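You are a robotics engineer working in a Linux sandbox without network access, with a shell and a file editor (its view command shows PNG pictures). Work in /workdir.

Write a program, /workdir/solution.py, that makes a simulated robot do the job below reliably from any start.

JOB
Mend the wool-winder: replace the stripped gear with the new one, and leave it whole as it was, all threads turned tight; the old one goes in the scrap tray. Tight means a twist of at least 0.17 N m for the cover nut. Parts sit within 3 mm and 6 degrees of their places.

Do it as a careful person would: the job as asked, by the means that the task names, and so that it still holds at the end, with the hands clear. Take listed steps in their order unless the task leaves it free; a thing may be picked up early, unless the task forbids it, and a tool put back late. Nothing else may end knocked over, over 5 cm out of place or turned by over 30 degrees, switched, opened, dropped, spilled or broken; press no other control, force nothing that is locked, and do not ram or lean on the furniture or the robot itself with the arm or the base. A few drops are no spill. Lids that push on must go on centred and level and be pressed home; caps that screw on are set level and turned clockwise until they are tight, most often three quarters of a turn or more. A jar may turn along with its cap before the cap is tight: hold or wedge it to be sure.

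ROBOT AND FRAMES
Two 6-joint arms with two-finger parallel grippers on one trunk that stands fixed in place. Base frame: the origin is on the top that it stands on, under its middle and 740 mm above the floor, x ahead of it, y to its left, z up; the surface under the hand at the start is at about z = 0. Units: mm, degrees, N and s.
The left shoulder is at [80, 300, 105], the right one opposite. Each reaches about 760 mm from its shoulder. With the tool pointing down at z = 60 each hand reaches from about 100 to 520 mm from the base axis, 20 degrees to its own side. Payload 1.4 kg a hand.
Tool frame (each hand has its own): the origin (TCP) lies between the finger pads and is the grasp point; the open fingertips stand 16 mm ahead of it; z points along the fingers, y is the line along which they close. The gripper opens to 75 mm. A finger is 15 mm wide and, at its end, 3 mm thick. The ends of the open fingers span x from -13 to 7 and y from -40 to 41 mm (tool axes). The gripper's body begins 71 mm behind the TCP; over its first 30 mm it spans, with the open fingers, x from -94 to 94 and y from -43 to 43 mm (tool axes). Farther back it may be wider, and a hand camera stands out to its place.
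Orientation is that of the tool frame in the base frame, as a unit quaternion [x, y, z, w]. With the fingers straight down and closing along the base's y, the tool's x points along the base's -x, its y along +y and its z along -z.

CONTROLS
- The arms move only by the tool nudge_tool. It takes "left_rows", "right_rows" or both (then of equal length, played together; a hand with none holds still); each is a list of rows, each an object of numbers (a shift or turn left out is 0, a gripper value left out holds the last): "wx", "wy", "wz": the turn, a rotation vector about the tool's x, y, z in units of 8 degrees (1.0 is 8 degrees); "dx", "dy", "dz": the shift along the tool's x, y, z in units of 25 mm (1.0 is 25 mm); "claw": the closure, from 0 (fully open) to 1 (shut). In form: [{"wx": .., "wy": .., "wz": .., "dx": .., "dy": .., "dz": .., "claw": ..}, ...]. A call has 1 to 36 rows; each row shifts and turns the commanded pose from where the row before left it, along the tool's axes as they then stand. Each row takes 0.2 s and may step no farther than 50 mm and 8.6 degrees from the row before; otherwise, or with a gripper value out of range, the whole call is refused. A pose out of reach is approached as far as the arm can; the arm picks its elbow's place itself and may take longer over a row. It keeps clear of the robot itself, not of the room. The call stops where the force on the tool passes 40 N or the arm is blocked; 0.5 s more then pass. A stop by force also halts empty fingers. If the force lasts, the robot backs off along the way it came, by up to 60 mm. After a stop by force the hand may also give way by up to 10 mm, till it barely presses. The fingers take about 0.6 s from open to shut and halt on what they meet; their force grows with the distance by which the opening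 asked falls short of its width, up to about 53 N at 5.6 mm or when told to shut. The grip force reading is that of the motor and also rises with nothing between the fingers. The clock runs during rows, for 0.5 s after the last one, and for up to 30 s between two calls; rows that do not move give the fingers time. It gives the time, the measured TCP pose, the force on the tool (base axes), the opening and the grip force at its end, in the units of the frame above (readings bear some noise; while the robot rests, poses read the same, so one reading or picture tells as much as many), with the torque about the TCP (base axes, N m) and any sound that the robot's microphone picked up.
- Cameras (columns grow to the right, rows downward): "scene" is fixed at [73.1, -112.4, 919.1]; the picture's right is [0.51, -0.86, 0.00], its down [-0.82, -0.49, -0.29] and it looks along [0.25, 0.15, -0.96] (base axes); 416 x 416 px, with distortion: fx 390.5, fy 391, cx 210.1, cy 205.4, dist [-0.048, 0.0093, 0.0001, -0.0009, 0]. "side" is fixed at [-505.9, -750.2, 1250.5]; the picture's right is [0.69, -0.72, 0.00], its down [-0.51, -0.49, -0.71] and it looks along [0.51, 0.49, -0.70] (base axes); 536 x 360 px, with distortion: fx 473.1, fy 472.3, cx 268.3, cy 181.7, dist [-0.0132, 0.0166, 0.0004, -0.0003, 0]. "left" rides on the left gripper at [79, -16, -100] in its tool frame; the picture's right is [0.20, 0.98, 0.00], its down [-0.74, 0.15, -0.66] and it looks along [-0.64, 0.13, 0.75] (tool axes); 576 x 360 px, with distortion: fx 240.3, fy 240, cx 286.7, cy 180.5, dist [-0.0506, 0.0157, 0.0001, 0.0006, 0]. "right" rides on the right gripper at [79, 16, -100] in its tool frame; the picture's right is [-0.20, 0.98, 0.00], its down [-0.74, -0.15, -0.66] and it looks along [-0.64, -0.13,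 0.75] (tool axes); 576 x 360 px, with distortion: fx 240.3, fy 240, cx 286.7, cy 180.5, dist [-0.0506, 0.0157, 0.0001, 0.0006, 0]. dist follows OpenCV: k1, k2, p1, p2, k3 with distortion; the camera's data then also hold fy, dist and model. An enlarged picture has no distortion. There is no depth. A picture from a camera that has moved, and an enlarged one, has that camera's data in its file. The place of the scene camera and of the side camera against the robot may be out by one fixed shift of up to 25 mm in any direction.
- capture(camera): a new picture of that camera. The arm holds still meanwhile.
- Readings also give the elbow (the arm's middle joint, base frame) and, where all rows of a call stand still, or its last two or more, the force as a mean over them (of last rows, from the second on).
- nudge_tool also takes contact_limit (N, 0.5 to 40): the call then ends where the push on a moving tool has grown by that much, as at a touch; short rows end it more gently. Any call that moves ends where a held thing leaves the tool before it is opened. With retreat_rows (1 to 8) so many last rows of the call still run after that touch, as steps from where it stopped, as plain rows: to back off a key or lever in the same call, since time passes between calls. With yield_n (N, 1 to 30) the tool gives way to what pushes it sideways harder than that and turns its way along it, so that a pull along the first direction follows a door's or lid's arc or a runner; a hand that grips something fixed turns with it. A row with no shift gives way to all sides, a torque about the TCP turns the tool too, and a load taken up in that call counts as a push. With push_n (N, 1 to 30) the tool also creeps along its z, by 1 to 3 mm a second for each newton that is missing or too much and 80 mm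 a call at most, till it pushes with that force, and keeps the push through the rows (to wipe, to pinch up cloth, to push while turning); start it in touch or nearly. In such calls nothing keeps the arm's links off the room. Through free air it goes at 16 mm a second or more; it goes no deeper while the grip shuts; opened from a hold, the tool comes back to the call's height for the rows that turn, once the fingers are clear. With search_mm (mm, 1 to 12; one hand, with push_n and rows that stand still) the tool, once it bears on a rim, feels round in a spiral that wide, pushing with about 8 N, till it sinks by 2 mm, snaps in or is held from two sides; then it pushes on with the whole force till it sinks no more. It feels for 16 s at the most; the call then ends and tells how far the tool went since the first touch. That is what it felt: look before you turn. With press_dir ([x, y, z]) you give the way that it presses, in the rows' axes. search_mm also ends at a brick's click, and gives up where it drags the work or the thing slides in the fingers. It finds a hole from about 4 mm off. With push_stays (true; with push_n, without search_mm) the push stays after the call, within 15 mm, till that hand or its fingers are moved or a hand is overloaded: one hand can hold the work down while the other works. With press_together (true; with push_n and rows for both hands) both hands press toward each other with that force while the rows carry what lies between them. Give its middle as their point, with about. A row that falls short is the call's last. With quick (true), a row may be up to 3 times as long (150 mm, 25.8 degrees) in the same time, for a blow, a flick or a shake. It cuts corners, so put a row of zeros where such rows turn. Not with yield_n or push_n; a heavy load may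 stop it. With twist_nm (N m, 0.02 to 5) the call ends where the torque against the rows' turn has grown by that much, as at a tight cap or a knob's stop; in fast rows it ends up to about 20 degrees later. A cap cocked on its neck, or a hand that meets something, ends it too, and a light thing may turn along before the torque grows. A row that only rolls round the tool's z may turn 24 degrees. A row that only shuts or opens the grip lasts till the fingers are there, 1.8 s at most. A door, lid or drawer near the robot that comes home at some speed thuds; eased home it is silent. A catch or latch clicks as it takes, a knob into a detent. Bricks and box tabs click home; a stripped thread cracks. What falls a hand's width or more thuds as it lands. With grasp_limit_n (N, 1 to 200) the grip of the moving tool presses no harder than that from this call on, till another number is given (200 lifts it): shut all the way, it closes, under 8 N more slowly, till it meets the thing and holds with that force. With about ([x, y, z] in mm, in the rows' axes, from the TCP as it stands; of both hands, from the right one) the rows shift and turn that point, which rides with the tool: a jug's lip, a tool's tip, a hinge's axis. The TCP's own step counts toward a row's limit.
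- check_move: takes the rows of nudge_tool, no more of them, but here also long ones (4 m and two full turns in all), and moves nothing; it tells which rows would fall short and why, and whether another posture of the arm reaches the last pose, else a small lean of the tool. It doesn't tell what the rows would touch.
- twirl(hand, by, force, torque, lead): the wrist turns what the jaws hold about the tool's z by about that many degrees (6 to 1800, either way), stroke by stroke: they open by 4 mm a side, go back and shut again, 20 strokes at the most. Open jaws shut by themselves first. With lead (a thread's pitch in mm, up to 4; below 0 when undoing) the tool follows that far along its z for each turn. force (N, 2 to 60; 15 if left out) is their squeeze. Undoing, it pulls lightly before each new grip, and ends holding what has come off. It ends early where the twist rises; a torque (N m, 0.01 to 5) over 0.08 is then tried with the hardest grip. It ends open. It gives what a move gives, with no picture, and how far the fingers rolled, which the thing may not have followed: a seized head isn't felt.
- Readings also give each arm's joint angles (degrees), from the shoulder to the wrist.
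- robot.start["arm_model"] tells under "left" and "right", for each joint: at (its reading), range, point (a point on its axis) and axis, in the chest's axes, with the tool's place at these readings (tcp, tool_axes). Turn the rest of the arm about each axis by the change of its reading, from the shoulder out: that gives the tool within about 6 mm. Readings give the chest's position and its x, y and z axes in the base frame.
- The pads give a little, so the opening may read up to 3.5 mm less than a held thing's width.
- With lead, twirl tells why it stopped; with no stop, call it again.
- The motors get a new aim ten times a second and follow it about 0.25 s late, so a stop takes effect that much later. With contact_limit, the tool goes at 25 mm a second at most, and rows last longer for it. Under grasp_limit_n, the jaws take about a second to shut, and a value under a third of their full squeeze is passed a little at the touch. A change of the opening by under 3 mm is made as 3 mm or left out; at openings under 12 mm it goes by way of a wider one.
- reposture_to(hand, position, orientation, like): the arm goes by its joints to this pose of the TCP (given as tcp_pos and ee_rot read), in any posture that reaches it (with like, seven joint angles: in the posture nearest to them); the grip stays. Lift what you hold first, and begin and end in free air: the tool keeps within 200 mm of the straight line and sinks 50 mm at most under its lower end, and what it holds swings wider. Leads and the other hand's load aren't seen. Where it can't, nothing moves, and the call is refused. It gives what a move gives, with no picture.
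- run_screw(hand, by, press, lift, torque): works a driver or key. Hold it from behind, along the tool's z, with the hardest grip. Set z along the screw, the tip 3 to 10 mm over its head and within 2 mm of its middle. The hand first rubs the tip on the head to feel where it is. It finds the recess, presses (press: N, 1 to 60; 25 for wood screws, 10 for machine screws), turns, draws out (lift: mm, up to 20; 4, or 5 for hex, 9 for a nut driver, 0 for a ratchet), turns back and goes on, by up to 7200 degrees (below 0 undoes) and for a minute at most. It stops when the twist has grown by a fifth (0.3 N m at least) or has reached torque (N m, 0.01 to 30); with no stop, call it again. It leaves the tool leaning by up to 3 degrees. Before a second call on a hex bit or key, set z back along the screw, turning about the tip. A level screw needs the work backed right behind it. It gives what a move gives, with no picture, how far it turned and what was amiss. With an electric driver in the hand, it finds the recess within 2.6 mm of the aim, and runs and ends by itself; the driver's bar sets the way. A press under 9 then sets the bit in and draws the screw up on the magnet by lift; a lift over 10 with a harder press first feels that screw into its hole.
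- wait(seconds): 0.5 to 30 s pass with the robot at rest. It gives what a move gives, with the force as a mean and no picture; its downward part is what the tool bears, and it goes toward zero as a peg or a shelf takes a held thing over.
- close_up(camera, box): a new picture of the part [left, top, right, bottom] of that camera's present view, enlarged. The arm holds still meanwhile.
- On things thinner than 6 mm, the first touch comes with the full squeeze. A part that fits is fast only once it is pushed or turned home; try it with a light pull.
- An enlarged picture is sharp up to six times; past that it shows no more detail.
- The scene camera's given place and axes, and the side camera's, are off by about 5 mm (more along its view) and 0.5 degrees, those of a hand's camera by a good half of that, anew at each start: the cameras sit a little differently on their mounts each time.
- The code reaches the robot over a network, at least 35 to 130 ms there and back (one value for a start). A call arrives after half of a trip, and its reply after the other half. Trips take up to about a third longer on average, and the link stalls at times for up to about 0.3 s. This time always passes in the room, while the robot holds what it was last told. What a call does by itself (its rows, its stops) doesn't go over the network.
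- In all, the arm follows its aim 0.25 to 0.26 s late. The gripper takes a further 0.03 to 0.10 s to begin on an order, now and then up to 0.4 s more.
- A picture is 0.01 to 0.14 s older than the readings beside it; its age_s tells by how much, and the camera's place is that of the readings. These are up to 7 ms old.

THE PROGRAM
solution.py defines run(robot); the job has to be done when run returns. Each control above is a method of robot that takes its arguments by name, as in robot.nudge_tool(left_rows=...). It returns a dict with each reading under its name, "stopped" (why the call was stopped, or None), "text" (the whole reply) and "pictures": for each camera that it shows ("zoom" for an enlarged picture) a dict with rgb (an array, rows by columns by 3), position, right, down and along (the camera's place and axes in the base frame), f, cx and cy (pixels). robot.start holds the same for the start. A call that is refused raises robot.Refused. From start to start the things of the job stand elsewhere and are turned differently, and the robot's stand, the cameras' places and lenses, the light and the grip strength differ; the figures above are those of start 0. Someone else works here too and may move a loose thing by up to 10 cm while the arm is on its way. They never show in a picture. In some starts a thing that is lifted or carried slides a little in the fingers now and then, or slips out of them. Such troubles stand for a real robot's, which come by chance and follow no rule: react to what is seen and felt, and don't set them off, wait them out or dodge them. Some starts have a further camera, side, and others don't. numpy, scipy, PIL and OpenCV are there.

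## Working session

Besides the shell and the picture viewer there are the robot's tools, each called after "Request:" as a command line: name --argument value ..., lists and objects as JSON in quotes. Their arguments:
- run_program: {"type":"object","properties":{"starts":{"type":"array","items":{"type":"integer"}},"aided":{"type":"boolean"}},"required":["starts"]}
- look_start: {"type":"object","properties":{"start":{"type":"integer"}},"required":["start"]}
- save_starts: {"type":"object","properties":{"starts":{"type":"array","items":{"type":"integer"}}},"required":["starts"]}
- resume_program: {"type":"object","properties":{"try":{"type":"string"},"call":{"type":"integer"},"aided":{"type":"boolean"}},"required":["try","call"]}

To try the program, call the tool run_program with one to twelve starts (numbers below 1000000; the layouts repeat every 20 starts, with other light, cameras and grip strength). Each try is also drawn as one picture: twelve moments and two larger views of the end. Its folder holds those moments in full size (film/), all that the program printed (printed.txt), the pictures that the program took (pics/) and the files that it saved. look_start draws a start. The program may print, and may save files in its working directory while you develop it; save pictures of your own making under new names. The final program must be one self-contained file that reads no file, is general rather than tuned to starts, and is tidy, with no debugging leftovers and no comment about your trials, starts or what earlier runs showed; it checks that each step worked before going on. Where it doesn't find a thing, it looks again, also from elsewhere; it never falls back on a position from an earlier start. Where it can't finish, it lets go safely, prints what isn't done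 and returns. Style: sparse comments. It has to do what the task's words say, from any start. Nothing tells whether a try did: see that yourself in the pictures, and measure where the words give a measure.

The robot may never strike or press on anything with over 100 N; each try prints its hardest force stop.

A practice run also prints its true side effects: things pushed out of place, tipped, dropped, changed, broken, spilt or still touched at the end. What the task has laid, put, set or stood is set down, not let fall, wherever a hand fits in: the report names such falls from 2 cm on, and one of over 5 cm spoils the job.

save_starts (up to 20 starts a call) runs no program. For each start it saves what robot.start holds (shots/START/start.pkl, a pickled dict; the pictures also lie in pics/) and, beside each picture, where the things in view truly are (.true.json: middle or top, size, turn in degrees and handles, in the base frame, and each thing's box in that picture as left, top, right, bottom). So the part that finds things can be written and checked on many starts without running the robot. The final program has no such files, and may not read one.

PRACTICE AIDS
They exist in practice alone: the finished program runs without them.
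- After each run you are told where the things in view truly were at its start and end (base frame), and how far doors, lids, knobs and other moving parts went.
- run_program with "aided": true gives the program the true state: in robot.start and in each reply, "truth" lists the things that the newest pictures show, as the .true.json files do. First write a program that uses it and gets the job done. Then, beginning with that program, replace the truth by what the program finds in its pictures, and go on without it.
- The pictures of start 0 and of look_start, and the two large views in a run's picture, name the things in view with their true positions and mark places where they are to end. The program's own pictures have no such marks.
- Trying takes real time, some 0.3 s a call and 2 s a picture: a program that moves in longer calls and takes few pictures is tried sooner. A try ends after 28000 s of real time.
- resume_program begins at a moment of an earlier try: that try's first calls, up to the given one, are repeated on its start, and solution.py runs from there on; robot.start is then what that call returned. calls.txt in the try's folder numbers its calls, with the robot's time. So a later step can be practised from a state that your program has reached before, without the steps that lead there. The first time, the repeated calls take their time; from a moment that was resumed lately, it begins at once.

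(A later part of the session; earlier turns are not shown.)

```bash
cd /workdir; cat src/h_handling.py
```

```text
# ---------------------------------------------------------------- handling

class Handling(Bench):
    """Ways, grasps and free places, and taking up and setting down."""

    def __init__(self, robot):
        super().__init__(robot)
        self.headroom, self.blocked = 0, []

    def way(self, arm, start, goal):
        """Poses of a way that goes up as little as clears everything, across and down."""
        points = self.obstacles(arm)
        least = max(T[2, 3] + max(0, 24 + self.headroom - arm.lowest(T, arm.held)) for T in (start, goal))
        if not arm.held and norm((goal - start)[:2, 3]) > 60:
            least = max(least, 110)
        for height, aside in product(np.arange(least, 260, 8), (0, 90)):
            ends = []
            for T in (start, goal):
                over = arm.leaned(raised(T, height - T[2, 3]))
                if aside and norm((T - arm.other.pose())[:3, 3]) < 250:
                    ends.append([raised(T, 20), arm.leaned(frame((0, aside * np.sign(arm.foot[1]), 20)) @ over)])
                else:
                    ends.append([T, over])
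            first, last = ends[0][1], ends[1][1]
            if (self.clearance(points, arm.line(first, last, 12), arm.width, arm.held, 40) > 7 + self.headroom / 2
                    and all(self.clearance(arm.other.skin() if A is start or A is goal else points, arm.line(A, B, 12),
                                           arm.width, arm.held) > 4 for A, B in ends)):
                if arm.held and not aside and not self.headroom:
                    low = self.sagging(arm, [first] + arm.line(first, last, 20), points, start, goal)
                    return arm.through([start, low[0]]) + low[1:] + arm.through([low[-1], goal])
                return arm.through([start, *ends[0], *ends[1][::-1], goal])
        raise Setback('there is no free way')

    def sagging(self, arm, poses, points, start, goal):
        """The poses of a carry, each as low as is clear, with gentle slopes between them."""
        needs = []
        for T in poses:
            while arm.lowest(T, arm.held) > 30 and self.clearance(points, [raised(T, -6)], arm.width, arm.held) > 16:
                T = raised(T, -6)
            needs.append(T[2, 3])
        needs[0], needs[-1] = max(needs[0], start[2, 3]), max(needs[-1], goal[2, 3])
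        spots = np.array([T[:2, 3] for T in poses])
        heights = (needs - 0.7 * np.maximum(norm(spots[:, None] - spots, axis=2) - 20, 0)).max(1)
        return [raised(T, z - T[2, 3]) for T, z in zip(poses, heights)]

    def travel(self, arm, goal):
        start = arm.pose()
        near = norm((goal - start)[:2, 3]) < 15 and norm(turn_of(inv(start) @ goal)) < 10
        poses = arm.line(start, goal) if near else self.way(arm, start, goal)
        if not arm.follow([arm.leaned(T) for T in poses[:-1]] + [goal]) or norm((arm.pose() - goal)[:3, 3]) > 12:
            self.headroom = 20
            raise Setback('the hand was stopped on its way')

    def rest(self, arm):
        side = np.sign(arm.foot[1])
        self.travel(arm, downward((210, side * 490, 150), side * 50))

    def make_way_for(self, arm):
        if abs(arm.other.pose()[1, 3]) < 470 or arm.other.pose()[2, 3] < 140:
            self.rest(arm.other)

    def viewpoints(self, arm, point, back, z, rolls):
        points = self.obstacles(arm, other_hand=False)
        poses = [downward(put(flat(point[0], point[1], z, yaw), (-back, 0, 0)), yaw)
                 for yaw in arm.azimuth(point) + np.array(rolls)]
        return [T for T in map(arm.leaned, poses) if norm(T[:2, 3] - arm.foot) > 110 and arm.slack(T) > 2
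                and self.clearance(points, [T], arm.width, arm.held) > 6]

    @staticmethod
    def reaches(arm, T):
        return 100 < norm(T[:2, 3] - arm.foot) < 440

    @staticmethod
    def opening(width):
        return min(75, width + 20)

    def ease(self, arm, T, width, points):
        """How well the open hand gets to a pose and back from it: 1 with room to spare, below 0 not at all."""
        room = self.clearance(points, [backed(T, mm) for mm in (0, 12, 25)], self.opening(width))
        return min(1, (room - 1.5) / 8, (min(arm.slack(T), arm.slack(raised(T, 20))) - 2) / 6)

    def easiest(self, arm, part, options):
        """Of the options, each with the tool's poses that it calls for, those that serve, the best first."""
        points, found = self.obstacles(arm, [part]), []
        for option, poses in options:
            ease = min(self.ease(arm, T, part.width, points) for T in poses)
            roll = max(abs(wrap(tool_yaw(T) - arm.azimuth(T[:3, 3]))) for T in poses)
            if ease > 0:
                found.append((ease - roll / 1000, option))
        if not found:
            part.lost = part.holder is not arm
            raise Setback(f'the hand has no room at the {part.name}')
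        return [option for _, option in sorted(found, key=lambda item: -item[0])]

    def grasps(self, arm, part, places):
        """The grasps, in the part's frame, that serve at all these poses of it."""
        return self.easiest(arm, part, [(grasp, [T @ grasp for T in places]) for grasp in map(part.grasp, part.yaws)])

    def free_places(self, part, near, more=(), users=()):
        """Poses where the part stands clear of all else and in the users' reach, the handiest first.

        They lie on the board or, for the parts that show up on wood, on the table just beyond its left end.
        """
        def cells(points):
            index = np.clip(np.round(points[..., 1::-1] / 4 + (37, 130)), 0, (74, 225)).astype(int)
            return index[..., 0], index[..., 1]

        back, surface, empty = inv(self.board), np.zeros((75, 226), np.uint8), np.ones((75, 226), np.uint8)
        surface[4:-4, 39:-4] = 1
        surface[4:-4, 1:35] = part in (self.wheel, self.cover, *self.nuts)
        for other, T in [(other, self.pose_of(other)) for other in self.parts if other is not part] + list(more):
            empty[cells(put(back @ T, other.skin))] = 0
        inside, free = (4 * cv2.distanceTransform(area, cv2.DIST_L2, 5) for area in (surface, empty))
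        spots = np.array([(x, y, -BOARD_TOP * (x < -370)) for x in range(-504, 361, 12) for y in range(-132, 133, 12)])
        for user in users:
            spots = spots[np.abs(norm(put(self.board, spots)[:, :2] - user.foot, axis=1) - 300) < 130]
        rim, found = part.skin[part.skin[:, 2] < 3][::3], []
        wanted = {self.cone: 65, self.cover: 25}.get(part, 40)
        for swing in range(-90, 91, 15) if part.long else [0]:
            yaw = yaw_of(back @ self.pose_of(part)) + swing
            under = cells(spots[:, None] + rim @ turn((0, 0, yaw)).T)
            room, edge = free[under].min(1), inside[under].min(1)
            cost = norm(put(self.board, spots)[:, :2] - near, axis=1) + 6 * np.maximum(wanted - room, 0)
            cost += 4 * np.maximum(25 - edge, 0) - spots[:, 2] * (40 if part.long else 10) + abs(swing) / 3
            found += [(cost[k], self.board @ flat(*spots[k], yaw)) for k in np.flatnonzero((room > 14) & (edge > 5))]
        return [T for _, T in sorted(found, key=lambda item: item[0])]

    def roomy_place(self, part, near, users, kept):
        """The handiest free place at which each user's hand has room, or None."""
        points = [np.vstack([self.obstacles(arm, [part], False)] + [put(T, other.skin) for other, T in kept])
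                  for arm in users]

        def handiest(arm, around, T):
            grasp, width = (inv(part.T), arm.gripped) if part.holder is arm else (part.grasp(90), part.width)
            turns = [arm.azimuth(T[:3, 3]) + roll - tool_yaw(T @ grasp) for roll in (0, 70, -70)]
            options = [T @ flat(0, 0, 0, yaw) for yaw in turns] if part.period < 360 or part.lost > part.long else [T]
            return max(((self.ease(arm, P @ grasp, width, around), P) for P in options), key=lambda item: item[0])

        best, best_ease = None, 0
        for rank, T in enumerate(self.free_places(part, near, kept, users)):
            found = [handiest(arm, around, T) for arm, around in zip(users, points)]
            if min(ease for ease, _ in found) > best_ease:
                best, best_ease = found[0][1], min(ease for ease, _ in found)
            if best_ease > max(0, 0.999 - rank / 100):
                break
        return best

    def parking(self, arm, shared=False):
        """A place for what the arm holds that leaves room for the cover and for passing the gears between the arms."""
        part, kept = arm.held, list(self.blocked)
        if tilt_of(part.T) < 160:
            return self.righting(arm)
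        if not shared and part not in (self.old, self.new) and self.new.holder != 'winder':
            place = self.roomy_place(self.new, (250, -40), self.arms, kept)
            kept += [(self.wheel, place)] * (place is not None)
        if self.cover.holder == self.old.holder == 'winder':
            place = self.roomy_place(self.cover, self.belief.winder()[:2, 3], [self.left], kept)
            kept += [(self.cover, place)] * (place is not None)
        for count in range(len(kept), -1, -1):
            place = self.roomy_place(part, self.pose_of(part)[:2, 3], [arm] + [arm.other] * shared, kept[:count])
            if place is not None:
                return place
        raise Setback(f'there is no room for the {part.name}')

    def righting(self, arm):
        """A place for a part that is held askew: upright if the hand can lean so far, else on its side."""
        part, points, options = arm.held, self.obstacles(arm), []
        for pitch in range(-54, 55, 3):
            T = frame(R=turn((0, pitch, 0))) @ downward((0, 0, 0), 0)
            body, tilt = put(T @ part.T, part.skin), tilt_of(T @ part.T)
            T = frame(-np.r_[body.mean(0)[:2], body[:, 2].min()]) @ T
            if arm.lowest(T) > 2.5:
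                options.append((tilt if tilt < 30 else 30 + abs(tilt - 92), T))
        near = arm.foot + 290 * unit(arm.pose()[:2, 3] - arm.foot)
        places = self.free_places(part, near, self.blocked, [arm])[:150:8]
        for (cost, T), place, roll in product(sorted(options, key=lambda item: item[0]), places, (0, 60, -60, 95, -95)):
            tool = flat(*place[:3, 3], arm.azimuth(place[:3, 3]) + roll) @ T
            outward = (tool @ part.T)[:2, 2] @ unit(place[:2, 3] - arm.foot)
            if ((cost < 30 or outward < 0.2) and self.clearance(points, [tool], arm.width, part) > 14
                    and self.ease(arm, tool, arm.gripped, points) > 0.6):
                say('   righting', cost, roll, brief(tool), 'part tilt %.0f' % tilt_of(tool @ part.T))
                return tool @ part.T
        raise Setback(f'there is no room for the {part.name}')

    def locate(self, arm, part):
        arm.jaws(75)
        for T in self.viewpoints(arm, part.T[:3, 3], 40, 130, (0, 60, -60, 105, -105))[:2]:
            self.travel(arm, T)
            view = arm.look()[0]
            if self.spot(arm, part, view, 16) or self.spot(arm, part, view, 130):
                return self.look_round(arm, view)
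        part.lost = True
        raise Setback(f'the {part.name} is not to be seen')

    def approach(self, arm, part, grasp, width):
        """Bring the open fingers round a part, by sight."""
        arm.jaws(self.opening(width))
        for _ in range(2):
            thought = self.pose_of(part)
            self.travel(arm, arm.leaned(backed(thought @ grasp, part.standoff(grasp))))
            if part.lost:
                self.sight(arm, part, (3, 3, 3, 4, 4, 5))
            elif not (self.sight_winder(arm) if part.holder == 'winder' else self.sight(arm, part)):
                raise Setback(f'the {part.name} is not where it was')
            if norm((self.pose_of(part) - thought)[:3, 3]) < 6:
                break
        T = self.pose_of(part) @ grasp
        self.travel(arm, arm.leaned(backed(T, part.standoff(grasp) - 5)))
        for _ in range(3):
            arm.go(T, 4, contact_limit=8)
            if (arm.pose() - T)[2, 3] < 3:
                break
        else:
            part.lost = True
            raise Setback(f'the hand does not get down to the {part.name}')
        if not arm.stopped:
            arm.settle(T)
        say('   at grasp', untwist(inv(T) @ arm.pose()), arm.force)

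    @staticmethod
    def grip(arm, part, width, force):
        arm.jaws(0, force)
        arm.gripped = arm.width
        if abs(arm.width - width) > 3.5:
            say('   width', arm.width)
            part.lost = True
            raise Setback(f'the fingers have missed the {part.name}')

    def seize(self, arm, part, grasp, width=None):
        self.approach(arm, part, grasp, width or part.width)
        self.grip(arm, part, width or part.width, 40)
        self.assign(part, arm)
        part.T[1, 3] -= put(part.T, grasp[:3, 3])[1]

    def sight_held(self, arm):
        return self.sight(arm, arm.held, (1.2, 1.2, 1.2, 1, 1, 4)) or self.sight(arm, arm.held, (5, 5, 5, 8, 8, 8))

    def check_grip(self, arm):
        if not self.sight_held(arm):
            self.headroom = 20
            raise Setback(f'the {arm.held.name} has shifted in the fingers')

    @staticmethod
    def lift(arm, mm):
        """Raise the hand gently; if something holds it back, it returns."""
        start = arm.pose()
        if any(arm.go(arm.leaned(raised(start, mm)), 2, contact_limit=8) for _ in range(3)):
            return True
        arm.go(start, 2)
        return False

    def pick_up(self, arm, part, place=None):
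        """Take a loose part; if it lies too far off, the other arm fetches it first."""
        if not self.reaches(arm, part.T):
            if not self.reaches(arm.other, part.T):
                part.lost = True
                raise Setback(f'the {part.name} is out of reach')
            self.pick_up(arm.other, part)
            self.set_down(arm.other, self.parking(arm.other, True))
        self.make_way_for(arm)
        self.locate(arm, part)
        if not self.reaches(arm, part.T) and self.reaches(arm.other, part.T):
            raise Setback(f'the {part.name} lies too far off')
        self.seize(arm, part, self.grasps(arm, part, [part.T] + [place] * (place is not None))[0])
        arm.go(raised(arm.pose(), 16))
        self.check_grip(arm)

    def let_go(self, arm, holder):
        part, grasp = arm.held, inv(arm.held.T)
        self.assign(part, holder)
        part.lost, self.blocked = True, []
        arm.jaws(self.opening(arm.gripped))
        arm.go(arm.leaned(backed(arm.pose(), part.standoff(grasp))))

    def set_down(self, arm, place):
        part = arm.held
        self.blocked.append((part, place))
        self.travel(arm, raised(place @ inv(part.T), 18 + self.headroom))
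        unsure = not self.sight_held(arm)
        T = place @ inv(part.T)
        self.travel(arm, raised(T, 11 + self.headroom))
        if not -11 < arm.lower(T, 14) < 9 + 15 * unsure:
            raise Setback(f'the {part.name} does not come to stand at its place')
        self.let_go(arm, None)
        if not self.sight(arm, part) or tilt_of(part.T) > 8:
            raise Setback(f'the {part.name} does not stand upright yet')
        part.lost = False
        tell(self, part.name, cam=arm.name)

    def offer(self, arm, seat):
        """Bring the held part square over its peg, by sight; gives the tool's pose for its seat."""
        part = arm.held
        for height in [HUB_TOP + 12] + [part.peg + 2.5] * 4:
            over = raised(seat, height - seat[2, 3])
            goal = arm.leaned(self.belief.winder() @ over @ inv(part.T))
            self.travel(arm, goal)
            arm.settle(goal, 0.3)
            if not self.sight_winder(arm):
                raise Setback('the winder is not to be seen')
            self.check_grip(arm)
            miss = untwist(inv(self.belief.winder() @ over) @ self.pose_of(part))
            say('   offer', height, miss)
            if height < HUB_TOP + 12 and norm(miss[:2]) + np.radians(abs(miss[5])) * part.half[0] / 2 < 0.7:
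                break
        return self.belief.winder() @ seat @ inv(part.T)

    def slip_on(self, arm, seat):
        """Lower the held part onto its peg, trying anew if it lands on the peg's end; gives the tool's pose for its seat."""
        part = arm.held
        for _ in range(3):
            T = self.offer(arm, seat)
            if arm.lower(T, 2) < part.peg - seat[2, 3] - 1.5:
                return T
        raise Setback(f'the {part.name} does not go onto its peg')
```

```bash
cd /workdir; cat src/h_seeking.py
```

```text
# ---------------------------------------------------------------- seeking and recovering

class Seeking(Handling):
    """Finding things anew, and putting right what has gone wrong."""

    def __init__(self, robot):
        super().__init__(robot)
        self.scene_shift = None

    def scene(self):
        """The scene camera's view with the arms out of it, and that camera's pose."""
        for arm in self.arms:
            self.rest(arm)
        view = View(self.robot.capture(camera='scene')['pictures']['scene'])
        return view, view.T if self.scene_shift is None else self.scene_shift @ view.T

    def survey(self, marks, z, yaws, step, scene=None):
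        T, score = search(*(scene or self.scene()), marks, z, self.board[:2, 3], (190, 400), yaws, step)
        say('   survey %.2f' % score, brief(T))
        return T

    def find_winder(self):
        arm = self.left
        for afresh in (False, True):
            if afresh:
                yaws = yaw_of(self.belief.winder()) + np.arange(-60, 61, 10)
                self.belief.set_winder(self.survey(MARKS['base'], 0, yaws, 12))
            self.make_way_for(arm)
            for T in self.viewpoints(arm, self.belief.winder()[:3, 3], 40, 155, (0, 45, -45))[:2]:
                self.travel(arm, T)
                if self.sight_winder(arm, afresh):
                    return
        raise Setback('the winder is not to be seen')

    def seen_on_peg(self, part):
        arm, last, seat = self.left, self.pose_of(part), self.belief.winder() @ part.seat
        if norm((last - seat)[:2, 3]) < 40:
            guess = flat(*seat[:3, 3] + (0, 0, 2), yaw_of(seat if part.long else last))
            self.assign(part, 'winder', guess)
            arm.jaws(75)
            for T in self.viewpoints(arm, seat[:3, 3], 10, seat[2, 3] + part.height + 40, (0, 60, -60, 100, -100))[:2]:
                self.travel(arm, T)
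                if self.sight_winder(arm) and self.sight(arm, part, (1.5, 1.5, 4, 2, 2, 4)) and self.on_peg(part):
                    return True
        self.assign(part, None, last)
        return False

    def candidates(self, part):
        """Points where the scene camera shows something like the part, the likeliest first."""
        sheet, found = self.sheet(*self.scene(), part, self.board[:3, 3]), []
        turns = attitudes([0], 20, range(0, 180, 10)) if part.long else attitudes((0, 95), 20)
        for x, y in product(range(-420, 421, 120), (-150, -30, 90)):
            middle = put(self.board, (x, y, 25))
            score, _, spot = match_shape([sheet], part.chunks, turns, middle, (60, 60, 24), 4, BOARD_TOP, 45)[0]
            found.append((score - max(0, norm(spot[:2] - part.T[:2, 3]) - 120) / 700, spot))
        found.sort(key=lambda item: -item[0])
        say('   candidates', [('%.2f' % s, p) for s, p in found[:4]])
        spots = [spot for _, spot in found[:3]] + [put(part.T, (0, 0, part.height / 2))]
        return [spot for k, spot in enumerate(spots) if all(norm((spot - other)[:2]) > 25 for other in spots[:k])]

    def examine(self, part, point):
        """How well the part's shape shows near a point, seen from three sides, its pose there and the arm used."""
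        arm = min(self.arms, key=lambda arm: max(norm(point[:2] - arm.foot), 420))
        self.make_way_for(arm)
        arm.jaws(75)
        sheets = []
        for T in self.viewpoints(arm, point, 55, 135, (0, 85, -85, 45, -45, 110, -110))[:3]:
            self.travel(arm, T)
            views = arm.look([] if part.long else [(point, 80 + np.hypot(2 * part.half[1], part.height))], part.long)
            sheets += [self.sheet(view, arm.camera(), part, point) for view in views]
        keep_sheets(self, part, point, sheets)
        if len(sheets) < 2:
            return 0, part.T, arm
        return *self.likeliest_pose(part, point, sheets), arm

    def likeliest_pose(self, part, point, sheets):
        ground, step = BOARD_TOP * self.on_board(point), part.half[1] / 6
        yaws = yaw_of(part.T) + np.arange(-80, 91, 10) if part.long else [yaw_of(part.T)]
        top = 180 if part in (self.cone, self.old, self.new) else 30 if part.long else 90
        turns, found = attitudes(range(0, top + 1, 30), 30, yaws), []
        middle = np.r_[point[:2], ground + 36]
        for score, T, spot in match_shape(sheets, part.chunks, turns, middle, (36, 36, 36), step, ground, 60)[:4]:
            for degrees in (12, 8, 5, 3):
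                turns = [T[:3, :3] @ turn(degrees * np.array(v))
                         for v in product((0, -1, 1), (0, -1, 1), (0, -0.5, 0.5) if part.long else [0])]
                score, T, spot = match_shape(sheets, part.chunks, turns, spot, (9, 9, 9), step / 2, ground, 60)[0]
            found.append((score, T))
        say('   shapes', [('%.2f' % s, brief(T), '%.0f' % tilt_of(T)) for s, T in found])
        return max(found, key=lambda item: item[0])

    def find(self, part):
        for point in self.candidates(part):
            score, T, arm = self.examine(part, point)
            if score > 0.55:
                part.T = T
                self.sight(arm, part, (3, 3, 3, 4, 4, 5))
                return
        raise Setback(f'the {part.name} is nowhere to be seen')

    def any_grasp(self, part):
        """An arm, a grasp and its width for a part that lies anyhow, as near along its axis as can be."""
        ground, options = BOARD_TOP * self.on_board(part.T[:3, 3]), []
        for (height, width), yaw, pitch in product(part.holds, part.yaws, range(-135, 136, 5)):
            grasp = part.grasp(yaw, pitch, height)
            T = part.T @ grasp
            if tilt_of(T) > 126:
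                options.append((abs(pitch) + 0.3 * (180 - tilt_of(T)) + 20 * abs(T[2, 1]), grasp, width))
        points, found = [self.obstacles(arm, [part], False) for arm in self.arms], []
        for cost, grasp, width in sorted(options, key=lambda item: item[0]):
            if found and cost > min(item[0] for item in found):
                break
            T = part.T @ grasp
            hand = put(T, np.vstack([solid.points for solid in hand_solids(round(self.opening(width)))]))
            if hand[:, 2].min() > ground + 1 and self.clearance(part.skin, [grasp], width + 6) > 0.3:
                for arm, around in zip(self.arms, points):
                    ease = self.ease(arm, T, width, around) if norm(T[:2, 3] - arm.foot) > 130 else 0
                    if ease > 0:
                        found.append((cost + 10 * (1 - ease) + 2 * (arm is self.right), arm, grasp, width))
        if not found:
            raise Setback(f'the hands have no room at the {part.name}')
        return min(found, key=lambda item: item[0])[1:]

    def retrieve(self, part):
        """Find a lost part and, unless it is on its peg or scrapped, stand it at a free place."""
        if not self.seen_on_peg(part):
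            self.find(part)
            tell(self, part.name)
            if self.on_peg(part):
                self.assign(part, 'winder')
            elif not (part is self.old and self.in_tray(part)):
                arm, grasp, width = self.any_grasp(part)
                say('   fetch', arm.name, 'pitch %.0f' % (180 - tilt_of(grasp)), brief(part.T @ grasp), width)
                self.make_way_for(arm)
                self.seize(arm, part, grasp, width)
                if not self.lift(arm, 20):
                    self.let_go(arm, None)
                    raise Setback(f'the {part.name} is caught')
                self.sight_held(arm)
                self.set_down(arm, self.parking(arm))
                if part is self.cone:
                    part.T = flat(*part.T[:3, 3], yaw_of(self.belief.winder()))
        part.lost = False

    def free_hands(self):
        for arm in self.arms:
            part = arm.held
            if arm.emptied():
                T = self.pose_of(part)
                self.assign(part, None, flat(*T[:2, 3], BOARD_TOP, yaw_of(T)))
                part.lost, self.blocked = True, []
            arm.relax()
            if arm.held and self.on_peg(part):
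                self.let_go(arm, 'winder')
                continue
            if not arm.held and arm.width > 5:
                arm.jaws(min(75, arm.width + 10))
            rise = np.clip(150 - arm.pose()[2, 3], 0, 10 if arm.held else 25)
            arm.go(arm.leaned(raised(arm.pose(), rise)), 3, contact_limit=10)
        for arm in self.arms:
            if arm.held:
                self.make_way_for(arm)
                self.set_down(arm, self.parking(arm))

    def recover(self):
        self.free_hands()
        if self.scene_shift is not None:
            self.find_winder()
        for part in self.parts:
            if part.lost:
                self.retrieve(part)
```

```bash
cd /workdir; cat src/i_job.py
```

```text
# ---------------------------------------------------------------- the job

class Job(Seeking):
    def __init__(self, robot):
        super().__init__(robot)
        self.span, self.unseen = (0, 0), 0

    def prepare(self):
        """Find the things in the scene camera, then learn the hands' cameras and the arms' errors."""
        self.scene_shift = None
        for arm in self.arms:
            arm.jaws(75)
        scene = self.scene()
        self.board, score = search(*scene, MARKS['board'], BOARD_TOP, (300, 0), (100, 200), range(-102, -77, 4), 8)
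        say('   board %.2f' % score)
        if score < 0.2:
            raise Setback('the board is not to be seen')
        surveyed = self.survey(MARKS['base'] + MARKS['winder'], 0, range(-180, 180, 10), 12, scene)
        self.tray.T = self.survey(MARKS['tray'], BOARD_TOP, range(-180, 0, 12), 10, scene)
        self.new.T = self.survey(MARKS['new gear'], BOARD_TOP, [0], 5, scene)
        self.belief.set_winder(surveyed)
        for arm in self.arms:
            for y in (400, 340, 280):
                self.travel(arm, downward((230, y * np.sign(arm.foot[1]), 150), 0))
                if arm.find_fingertips():
                    break
            else:
                raise Setback('a camera does not show its fingertips')
        for arm, x, back, roll in ((self.left, -40, 40, 0), (self.left, -90, 40, 45), (self.left, 40, 40, -45),
                                   (self.right, 60, 110, 0), (self.right, 100, 70, -50)):
            self.make_way_for(arm)
            for T in self.viewpoints(arm, put(self.belief.winder(), (x, 0, 0)), back, 155, [roll]):
                self.travel(arm, T)
                fit, centre, _ = self.fit_winder(arm, roll == 0)
                if fit:
                    self.belief.update(arm, fit, centre)
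                elif roll == 0:
                    raise Setback('the winder is not to be seen')
        self.rest(self.right)
        shift = self.scene_shift = frame((self.belief.winder() - surveyed)[:3, 3])
        self.board, self.tray.T, self.new.T = shift @ self.board, shift @ self.tray.T, shift @ self.new.T

    def hold_poses(self, arm, spots, hands):
        """Poses in which the shut hand bears on the winder: (merit, room from the other hand, pose, tip)."""
        points = np.vstack([put(self.pose_of(part), part.skin) for part in self.parts] + [put(self.board, LEAFLET)])
        others, found = np.vstack([put(T, hand_skin(75)) for T in hands]), []
        for (rank, spot), lean, swing, roll in product(enumerate(put(self.belief.winder(), spots)), range(20, 61, 10),
                                                       range(-60, 61, 20), range(-100, 101, 25)):
            R = turn((0, 0, arm.azimuth(spot) + swing)) @ turn((0, -lean, 0)) @ downward(spot, roll - swing)[:3, :3]
            tip = np.r_[np.clip(-30 * R[2, :2], (-4, -2.5), (5, 2.5)), 16]
            T = frame(spot - R @ tip, R)
            room = self.clearance(others, [T, raised(T, 20)], 0, most=50)
            ease = min(1, (room - 5) / 25)
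            if ease > 0.2:
                ease = min(ease, (self.clearance(points, [raised(T, 12), raised(T, 30)], 0) - 3) / 5)
            if ease > 0.2:
                ease = min(ease, (min(arm.slack(T), arm.slack(raised(T, 30))) - 2) / 8)
            if ease > 0.2:
                found.append((ease * (1.2 - lean / 100 - abs(swing) / 1000 - rank / 6), room, T, tip))
        return sorted(found, key=lambda item: -item[0])

    def allowed_together(self, hold, grasp):
        """Whether the robot lets its hands come as near each other as that."""
        closer = frame(4 * unit((grasp - hold)[:3, 3]) - (0, 0, 3)) @ hold
        right = self.right.rows(self.right.line(self.right.pose(), closer, 150, 40), split=False)
        left = self.left.rows([raised(grasp, -2)], split=False)
        still = [{'dz': 0.0}]
        reply = self.robot.check_move(left_rows=still * len(right) + left, right_rows=right + still)
        say('   check', len(right), reply['text'][:300].replace('\n', ' | '))
        return f'row {len(right)}' not in reply['text'] and f'row {len(right) + 1}' not in reply['text']

    def hold_down(self, spots, grasp):
        """The right hand presses the winder to the board."""
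        arm, winder, least = self.right, self.belief.winder(), 0
        arm.jaws(0, 20)
        for _, room, T, tip in self.hold_poses(arm, spots, [grasp, raised(grasp, 26)]):
            if room > least:
                say('   hold', room, brief(T), put(inv(winder) @ T, tip))
                if self.allowed_together(T, grasp):
                    break
                least = min(room + 2, 49)
        else:
            raise Setback('there is no room to hold the winder down')
        for height in (70, 25):
            self.travel(arm, arm.leaned(raised(self.belief.winder() @ inv(winder) @ T, height)))
            self.sight_winder(arm)
        T = self.belief.winder() @ inv(winder) @ T
        arm.go(raised(T, 6))
        arm.settle(raised(T, 6), 0.8)
        if abs(arm.lower(T, 7)) > 5:
            raise Setback('the right hand has missed the winder')
        T = arm.pose()
        for force in (8, 16, 24):
            arm.bear(T, -force, tip)

    def pull_off(self, part, spots):
        if part.holder != 'winder':
            return
        arm, other, seated = self.left, self.right, self.pose_of(part)
        self.make_way_for(arm)
        grasps = self.grasps(arm, part, [seated])
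        grasp = min(grasps[:len(grasps) * 3 // 4 + 1], key=lambda G: put(G, hand_skin(75))[:, 0].max())
        arm.jaws(self.opening(part.width))
        self.travel(arm, arm.leaned(backed(seated @ grasp, part.standoff(grasp))))
        if not self.sight_winder(arm) or norm((self.pose_of(part) - seated)[:3, 3]) > 10:
            raise Setback('the winder is not where it was')
        self.hold_down(spots, seated @ grasp)
        self.seize(arm, part, grasp)
        T, arm.heard = arm.pose(), ''
        for force in range(4, 45, 4):
            if not other.strain or other.force[2] < 7:
                raise Setback('the right hand does not hold the winder down')
            arm.bear(T, force)
            if 'pop' in arm.heard or (arm.pose() - T)[2, 3] > 7 or arm.force[2] < -28:
                break
        if 'pop' not in arm.heard and arm.force[2] < -5:
            raise Setback(f'the {part.name} does not come off')
        arm.strain = None
        arm.go(raised(T, 22), 4)
        tell(self, 'base', part.name)
        other.relax()
        other.go(raised(other.pose(), 12), 4)
        self.rest(other)
        self.check_grip(arm)
        self.set_down(arm, self.parking(arm))

    def lift_off(self, part, shared=False):
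        if part.holder != 'winder':
            return
        arm = self.left
        self.make_way_for(arm)
        self.seize(arm, part, self.grasps(arm, part, [self.pose_of(part)])[0])
        if not self.lift(arm, part.peg + 6 - part.seat[2, 3]):
            raise Setback(f'the {part.name} sticks')
        self.check_grip(arm)
        self.set_down(arm, self.parking(arm, shared))

    def find_tray(self, arm):
        for T in self.viewpoints(arm, self.tray.T[:3, 3], -10, 115, (0, 60, -60, 105, -105))[:2]:
            self.travel(arm, T)
            view = arm.look()[0]
            tray, score = search(view, arm.camera(), MARKS['tray'], BOARD_TOP, self.tray.T[:2, 3], (120, 120),
                                 yaw_of(self.tray.T) + np.arange(-30, 31, 10), 8, self.screens(arm.camera(), [self.tray]))
            say('   tray', '%.2f' % score, brief(tray), 'was', brief(self.tray.T))
            if score > 0.3:
                self.tray.T = tray
                return True
        return False

    def scrap(self, part):
        arm = self.right
        if self.in_tray(part):
            return
        self.make_way_for(arm)
        if not self.find_tray(arm):
            self.tray.T = self.survey(MARKS['tray'], BOARD_TOP, range(-180, 0, 12), 10)
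            raise Setback('the scrap tray is not where it was')
        self.pick_up(arm, part)
        for _ in range(2):
            places = [flat(*self.tray.T[:2, 3], BOARD_TOP + 4, yaw) for yaw in range(0, 360, 15)]
            place = self.easiest(arm, part, [(T, [T @ inv(part.T)]) for T in places])[0]
            self.travel(arm, raised(place @ inv(part.T), 32))
        self.set_down(arm, place)
        if not self.in_tray(part):
            raise Setback(f'the {part.name} is not in the scrap tray')

    def check_seat(self, part):
        arm = self.left
        if not (self.sight_winder(arm) and self.sight(arm, part, (1.5, 1.5, 2, 1, 1, 4)) and self.seated(part)):
            raise Setback(f'the {part.name} is not in its seat')
        tell(self, 'base', part.name)
        part.T, part.lost = part.seat @ flat(0, 0, 0, yaw_of(inv(part.seat) @ part.T)), False

    def lay_on(self, part):
        if part.holder == 'winder' and self.seated(part):
            return
        arm = self.left
        self.lift_off(part)
        self.pick_up(arm, part, self.belief.winder() @ part.seat if part.period == 360 else None)
        seats = [part.seat @ flat(0, 0, 0, yaw) for yaw in range(0, 360, part.period)]
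        self.slip_on(arm, self.easiest(arm, part, [(S, [self.belief.winder() @ S @ inv(part.T)]) for S in seats])[0])
        self.let_go(arm, 'winder')
        self.check_seat(part)

    def press_on(self, part):
        arm = self.left
        if part.holder == 'winder':
            self.seize(arm, part, self.grasps(arm, part, [self.pose_of(part)])[0])
            T = arm.pose()
        else:
            self.pick_up(arm, part, self.belief.winder() @ part.seat)
            T, arm.heard = self.slip_on(arm, part.seat), ''
        for force in range(4, 41, 4):
            home = 'snap' in arm.heard
            arm.bear(raised(T, (arm.pose() - T)[2, 3]), -force)
            if home or arm.force[2] > 30:
                break
        arm.strain = arm.strain and (T, arm.strain[1])
        arm.relax()
        self.let_go(arm, 'winder')
        self.check_seat(part)

    def nut_grasp(self, nut, yaw, rise=None):
        rise = np.clip(nut.T[2, 3] - NUT_FOOT, 0, THREAD) if rise is None else rise
        return downward(put(self.belief.winder() @ nut.seat @ nut.grasp(0), (0, 0, -rise)), yaw)

    def plan_strokes(self, nut, around=None):
        """Find the tool's yaws between which the hand can turn a nut: the widest span, or that around a yaw."""
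        arm, points, spans = self.left, self.obstacles(self.left, [nut]), [[]]
        points = points[points[:, 2] > NUT_FOOT + 1]
        for yaw in arm.azimuth(put(self.belief.winder(), nut.seat[:3, 3])) + np.arange(-120, 121, 4):
            low, high = (self.nut_grasp(nut, yaw, rise) for rise in (0, THREAD))
            if self.clearance(points, [low], nut.width + 8) > 6 and min(arm.slack(low), arm.slack(high)) > 3.5:
                spans[-1].append(yaw)
            else:
                spans.append([])
        spans = [span for span in spans if len(span) > 7 and (around is None or span[0] < around < span[-1])]
        if not spans:
            raise Setback('the hand has no room to turn the cover nut')
        widest = max(spans, key=len)
        self.span, self.unseen = (widest[0], widest[-1]), 0
        say('   span %.0f %.0f' % self.span)

    def grip_nut(self, nut, sense, firm):
        """Take a new grip, from which the hand can turn a nut farthest one way; gives its pose and that angle."""
        arm = self.left
        arm.jaws(nut.width + 8)
        if self.unseen > 450:
            self.sight_winder(arm)
            self.plan_strokes(nut, np.mean(self.span))
        first, last = self.span[::sense]
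        T = self.nut_grasp(nut, first)
        arm.go(T)
        arm.settle(T, 0.8, 2)
        self.grip(arm, nut, nut.width, 200 if firm else 25)
        return T, last - first

    def turn_nut(self, nut, T, by, push=0.0, **options):
        """Turn the gripped nut from the tool's pose T along its thread; gives the last pose aimed at."""
        arm, stud = self.left, frame(put(self.belief.winder(), nut.seat[:3, 3]))
        poses = [stud @ flat(0, 0, PITCH * angle / 360, angle) @ inv(stud) @ T
                 for angle in np.linspace(0, by, int(abs(by) / 8.2) + 2)[1:]]
        arm.follow([arm.bearing(P, np.array([0, 0, -push])) for P in poses] if push else poses, T, **options)
        turned = by / 2 + wrap(tool_yaw(arm.pose()) - tool_yaw(T) - by / 2)
        nut.T = nut.T @ flat(0, 0, PITCH * turned / 360, turned)
        self.unseen += abs(turned) + 450 * (norm((arm.pose() - poses[-1])[:2, 3]) > 2.5)
        say('   turned %.0f of %.0f rise %.2f' % (turned, by, nut.T[2, 3] - NUT_FOOT), (arm.pose() - poses[-1])[:3, 3], arm.force, arm.torque, arm.width)
        return poses[-1]

    def nut_comes_off(self, nut):
        """Try to lift the nut; the camera tells whether the winder stays behind."""
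        arm, start = self.left, self.left.pose()
        if not self.lift(arm, 11):
            return False
        fit, _, _ = self.fit_winder(arm)
        say('   lifted', fit and (arm.camera() @ fit.T @ nut.seat)[2, 3] - NUT_FOOT, arm.force)
        if fit and (arm.camera() @ fit.T @ nut.seat)[2, 3] < NUT_FOOT + 5:
            return True
        arm.go(start, 2)
        return False

    def unscrew(self, nut):
        if nut.holder != 'winder':
            return
        arm, turned, tried = self.left, 0, -360
        nut.T = nut.seat @ flat(0, 0, np.clip(nut.T[2, 3] - NUT_FOOT, 0, THREAD), yaw_of(nut.T))
        self.make_way_for(arm)
        self.plan_strokes(nut)
        self.approach(arm, nut, inv(self.pose_of(nut)) @ self.nut_grasp(nut, np.mean(self.span)), nut.width)
        self.plan_strokes(nut, np.mean(self.span))
        (T, by), nut.fast = self.grip_nut(nut, 1, True), False
        while turned < 12 * 360:
            stiff = turned > 0 and arm.torque[2] < -0.18
            if (stiff or nut.T[2, 3] > NUT_FOOT + THREAD - 0.1) and turned > tried + 200:
                if self.nut_comes_off(nut):
                    break
                tried = turned
            if turned:
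                T, by = self.grip_nut(nut, 1, stiff)
            T, turned = self.turn_nut(nut, T, by), turned + by
            nut.T[2, 3] = min(nut.T[2, 3], NUT_FOOT + THREAD)
        else:
            raise Setback('the cover nut does not come off')
        self.assign(nut, arm, arm.pose() @ inv(T) @ self.pose_of(nut))
        arm.jaws(0, 40)
        self.check_grip(arm)
        self.set_down(arm, self.parking(arm))

    def tighten(self, nut, idle):
        """Creep on till the twist, less what the wrist reads when idle, is well over the one asked."""
        arm, felt = self.left, [0, 0]
        T, by = self.grip_nut(nut, -1, True)
        for step in range(int(-by / 2.5)):
            T = self.turn_nut(nut, T, -2.5)
            felt.append(arm.torque[2] - idle)
            if np.mean(felt[-3:]) > 1.5 * TIGHT:
                return True
            if step > 10 and np.mean(felt[-3:]) < 0.4 * TIGHT or step > 24:
                break
        return False

    def screw_on(self, nut):
        if nut.fast and nut.holder == 'winder' and self.seated(nut):
            return
        arm, idle, turned = self.left, [], 0
        self.unscrew(nut)
        self.pick_up(arm, nut)
        self.plan_strokes(nut)
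        seat = nut.seat @ flat(0, 0, 0, self.span[1] - 4 - tool_yaw(self.belief.winder() @ nut.seat @ inv(nut.T)))
        T = self.slip_on(arm, seat)
        self.plan_strokes(nut, np.mean(self.span))
        T, by = raised(T, (arm.pose() - T)[2, 3]), -np.ptp(self.span) / 2
        self.assign(nut, 'winder', self.belief.winder() @ raised(seat, THREAD))
        while not nut.fast:
            if turned > 12 * 360:
                raise Setback('the cover nut does not get tight')
            if turned:
                T, by = self.grip_nut(nut, -1, False)
            self.turn_nut(nut, T, by, 3.0 * (turned < 400), twist_nm=0.13)
            turned -= by
            if not arm.stopped and arm.torque[2] < 0.18:
                idle.append(arm.torque[2])
            else:
                nut.fast = self.tighten(nut, np.median(idle or [0.05]))
        nut.T[2, 3], nut.lost = NUT_FOOT, True
        arm.jaws(nut.width + 8)
        arm.go(raised(arm.pose(), 26))
        self.check_seat(nut)

    def withdraw(self):
        for arm in self.arms:
            self.rest(arm)

    def abandon(self):
        """Lower what is still held till it meets something, and let it go."""
        for arm in self.arms:
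            if arm.held and not arm.emptied():
                arm.lower(raised(arm.pose(), -arm.lowest(arm.pose(), arm.held)), 10)
            if arm.held:
                self.let_go(arm, None)

    def attempt(self, step, things=(), remedy=None, tries=8):
        """Do a step; after a setback, apply the remedy and try anew."""
        for count in range(tries):
            try:
                if count and remedy:
                    remedy()
                say('=====', step.__name__, getattr(things[0], 'name', '') if things else '', 'n', self.robot.n, 't %.0f' % self.robot.t, time.strftime('%H:%M:%S'))
                step(*things)
                self.headroom = 0
                checkpoint(self, step.__name__)
                return True
            except (Setback, self.robot.Refused, np.linalg.LinAlgError) as trouble:
                print('Setback:', trouble)
                say('SETBACK', trouble); tell(self, *[p.name for p in self.parts if p.lost or p in things or p is self.base]); checkpoint(self, 'setback')
        return False

    def plan(self):
        return [('find the things', self.prepare),
                ('take the cone off', self.pull_off, self.cone, [(112, -8, 19.7)]),
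                ('take the hand wheel off', self.pull_off, self.wheel, [(47, 0, NUT_FOOT), (76, 0, NUT_FOOT + 18)]),
                *[('undo a cover nut', self.unscrew, nut) for nut in self.nuts],
                ('take the cover off', self.lift_off, self.cover),
                ('take the stripped gear out', self.lift_off, self.old, True),
                ('put it in the scrap tray', self.scrap, self.old),
                ('fit the new gear', self.lay_on, self.new),
                ('put the cover on', self.lay_on, self.cover),
                *[('screw a cover nut tight', self.screw_on, nut) for nut in self.nuts],
                ('press the hand wheel on', self.press_on, self.wheel),
                ('press the cone on', self.press_on, self.cone)]

    def work(self, steps):
        while steps and self.attempt(steps[0][1], steps[0][2:], self.recover):
            steps.pop(0)
        if steps:
            print('Not done:', '; '.join(step[0] for step in steps))
            if not self.attempt(self.free_hands, tries=2):
                self.attempt(self.abandon, tries=2)
        self.attempt(self.withdraw, (), self.free_hands, 3)


def run(robot):
    job = Job(robot)
    job.work(job.plan())
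```

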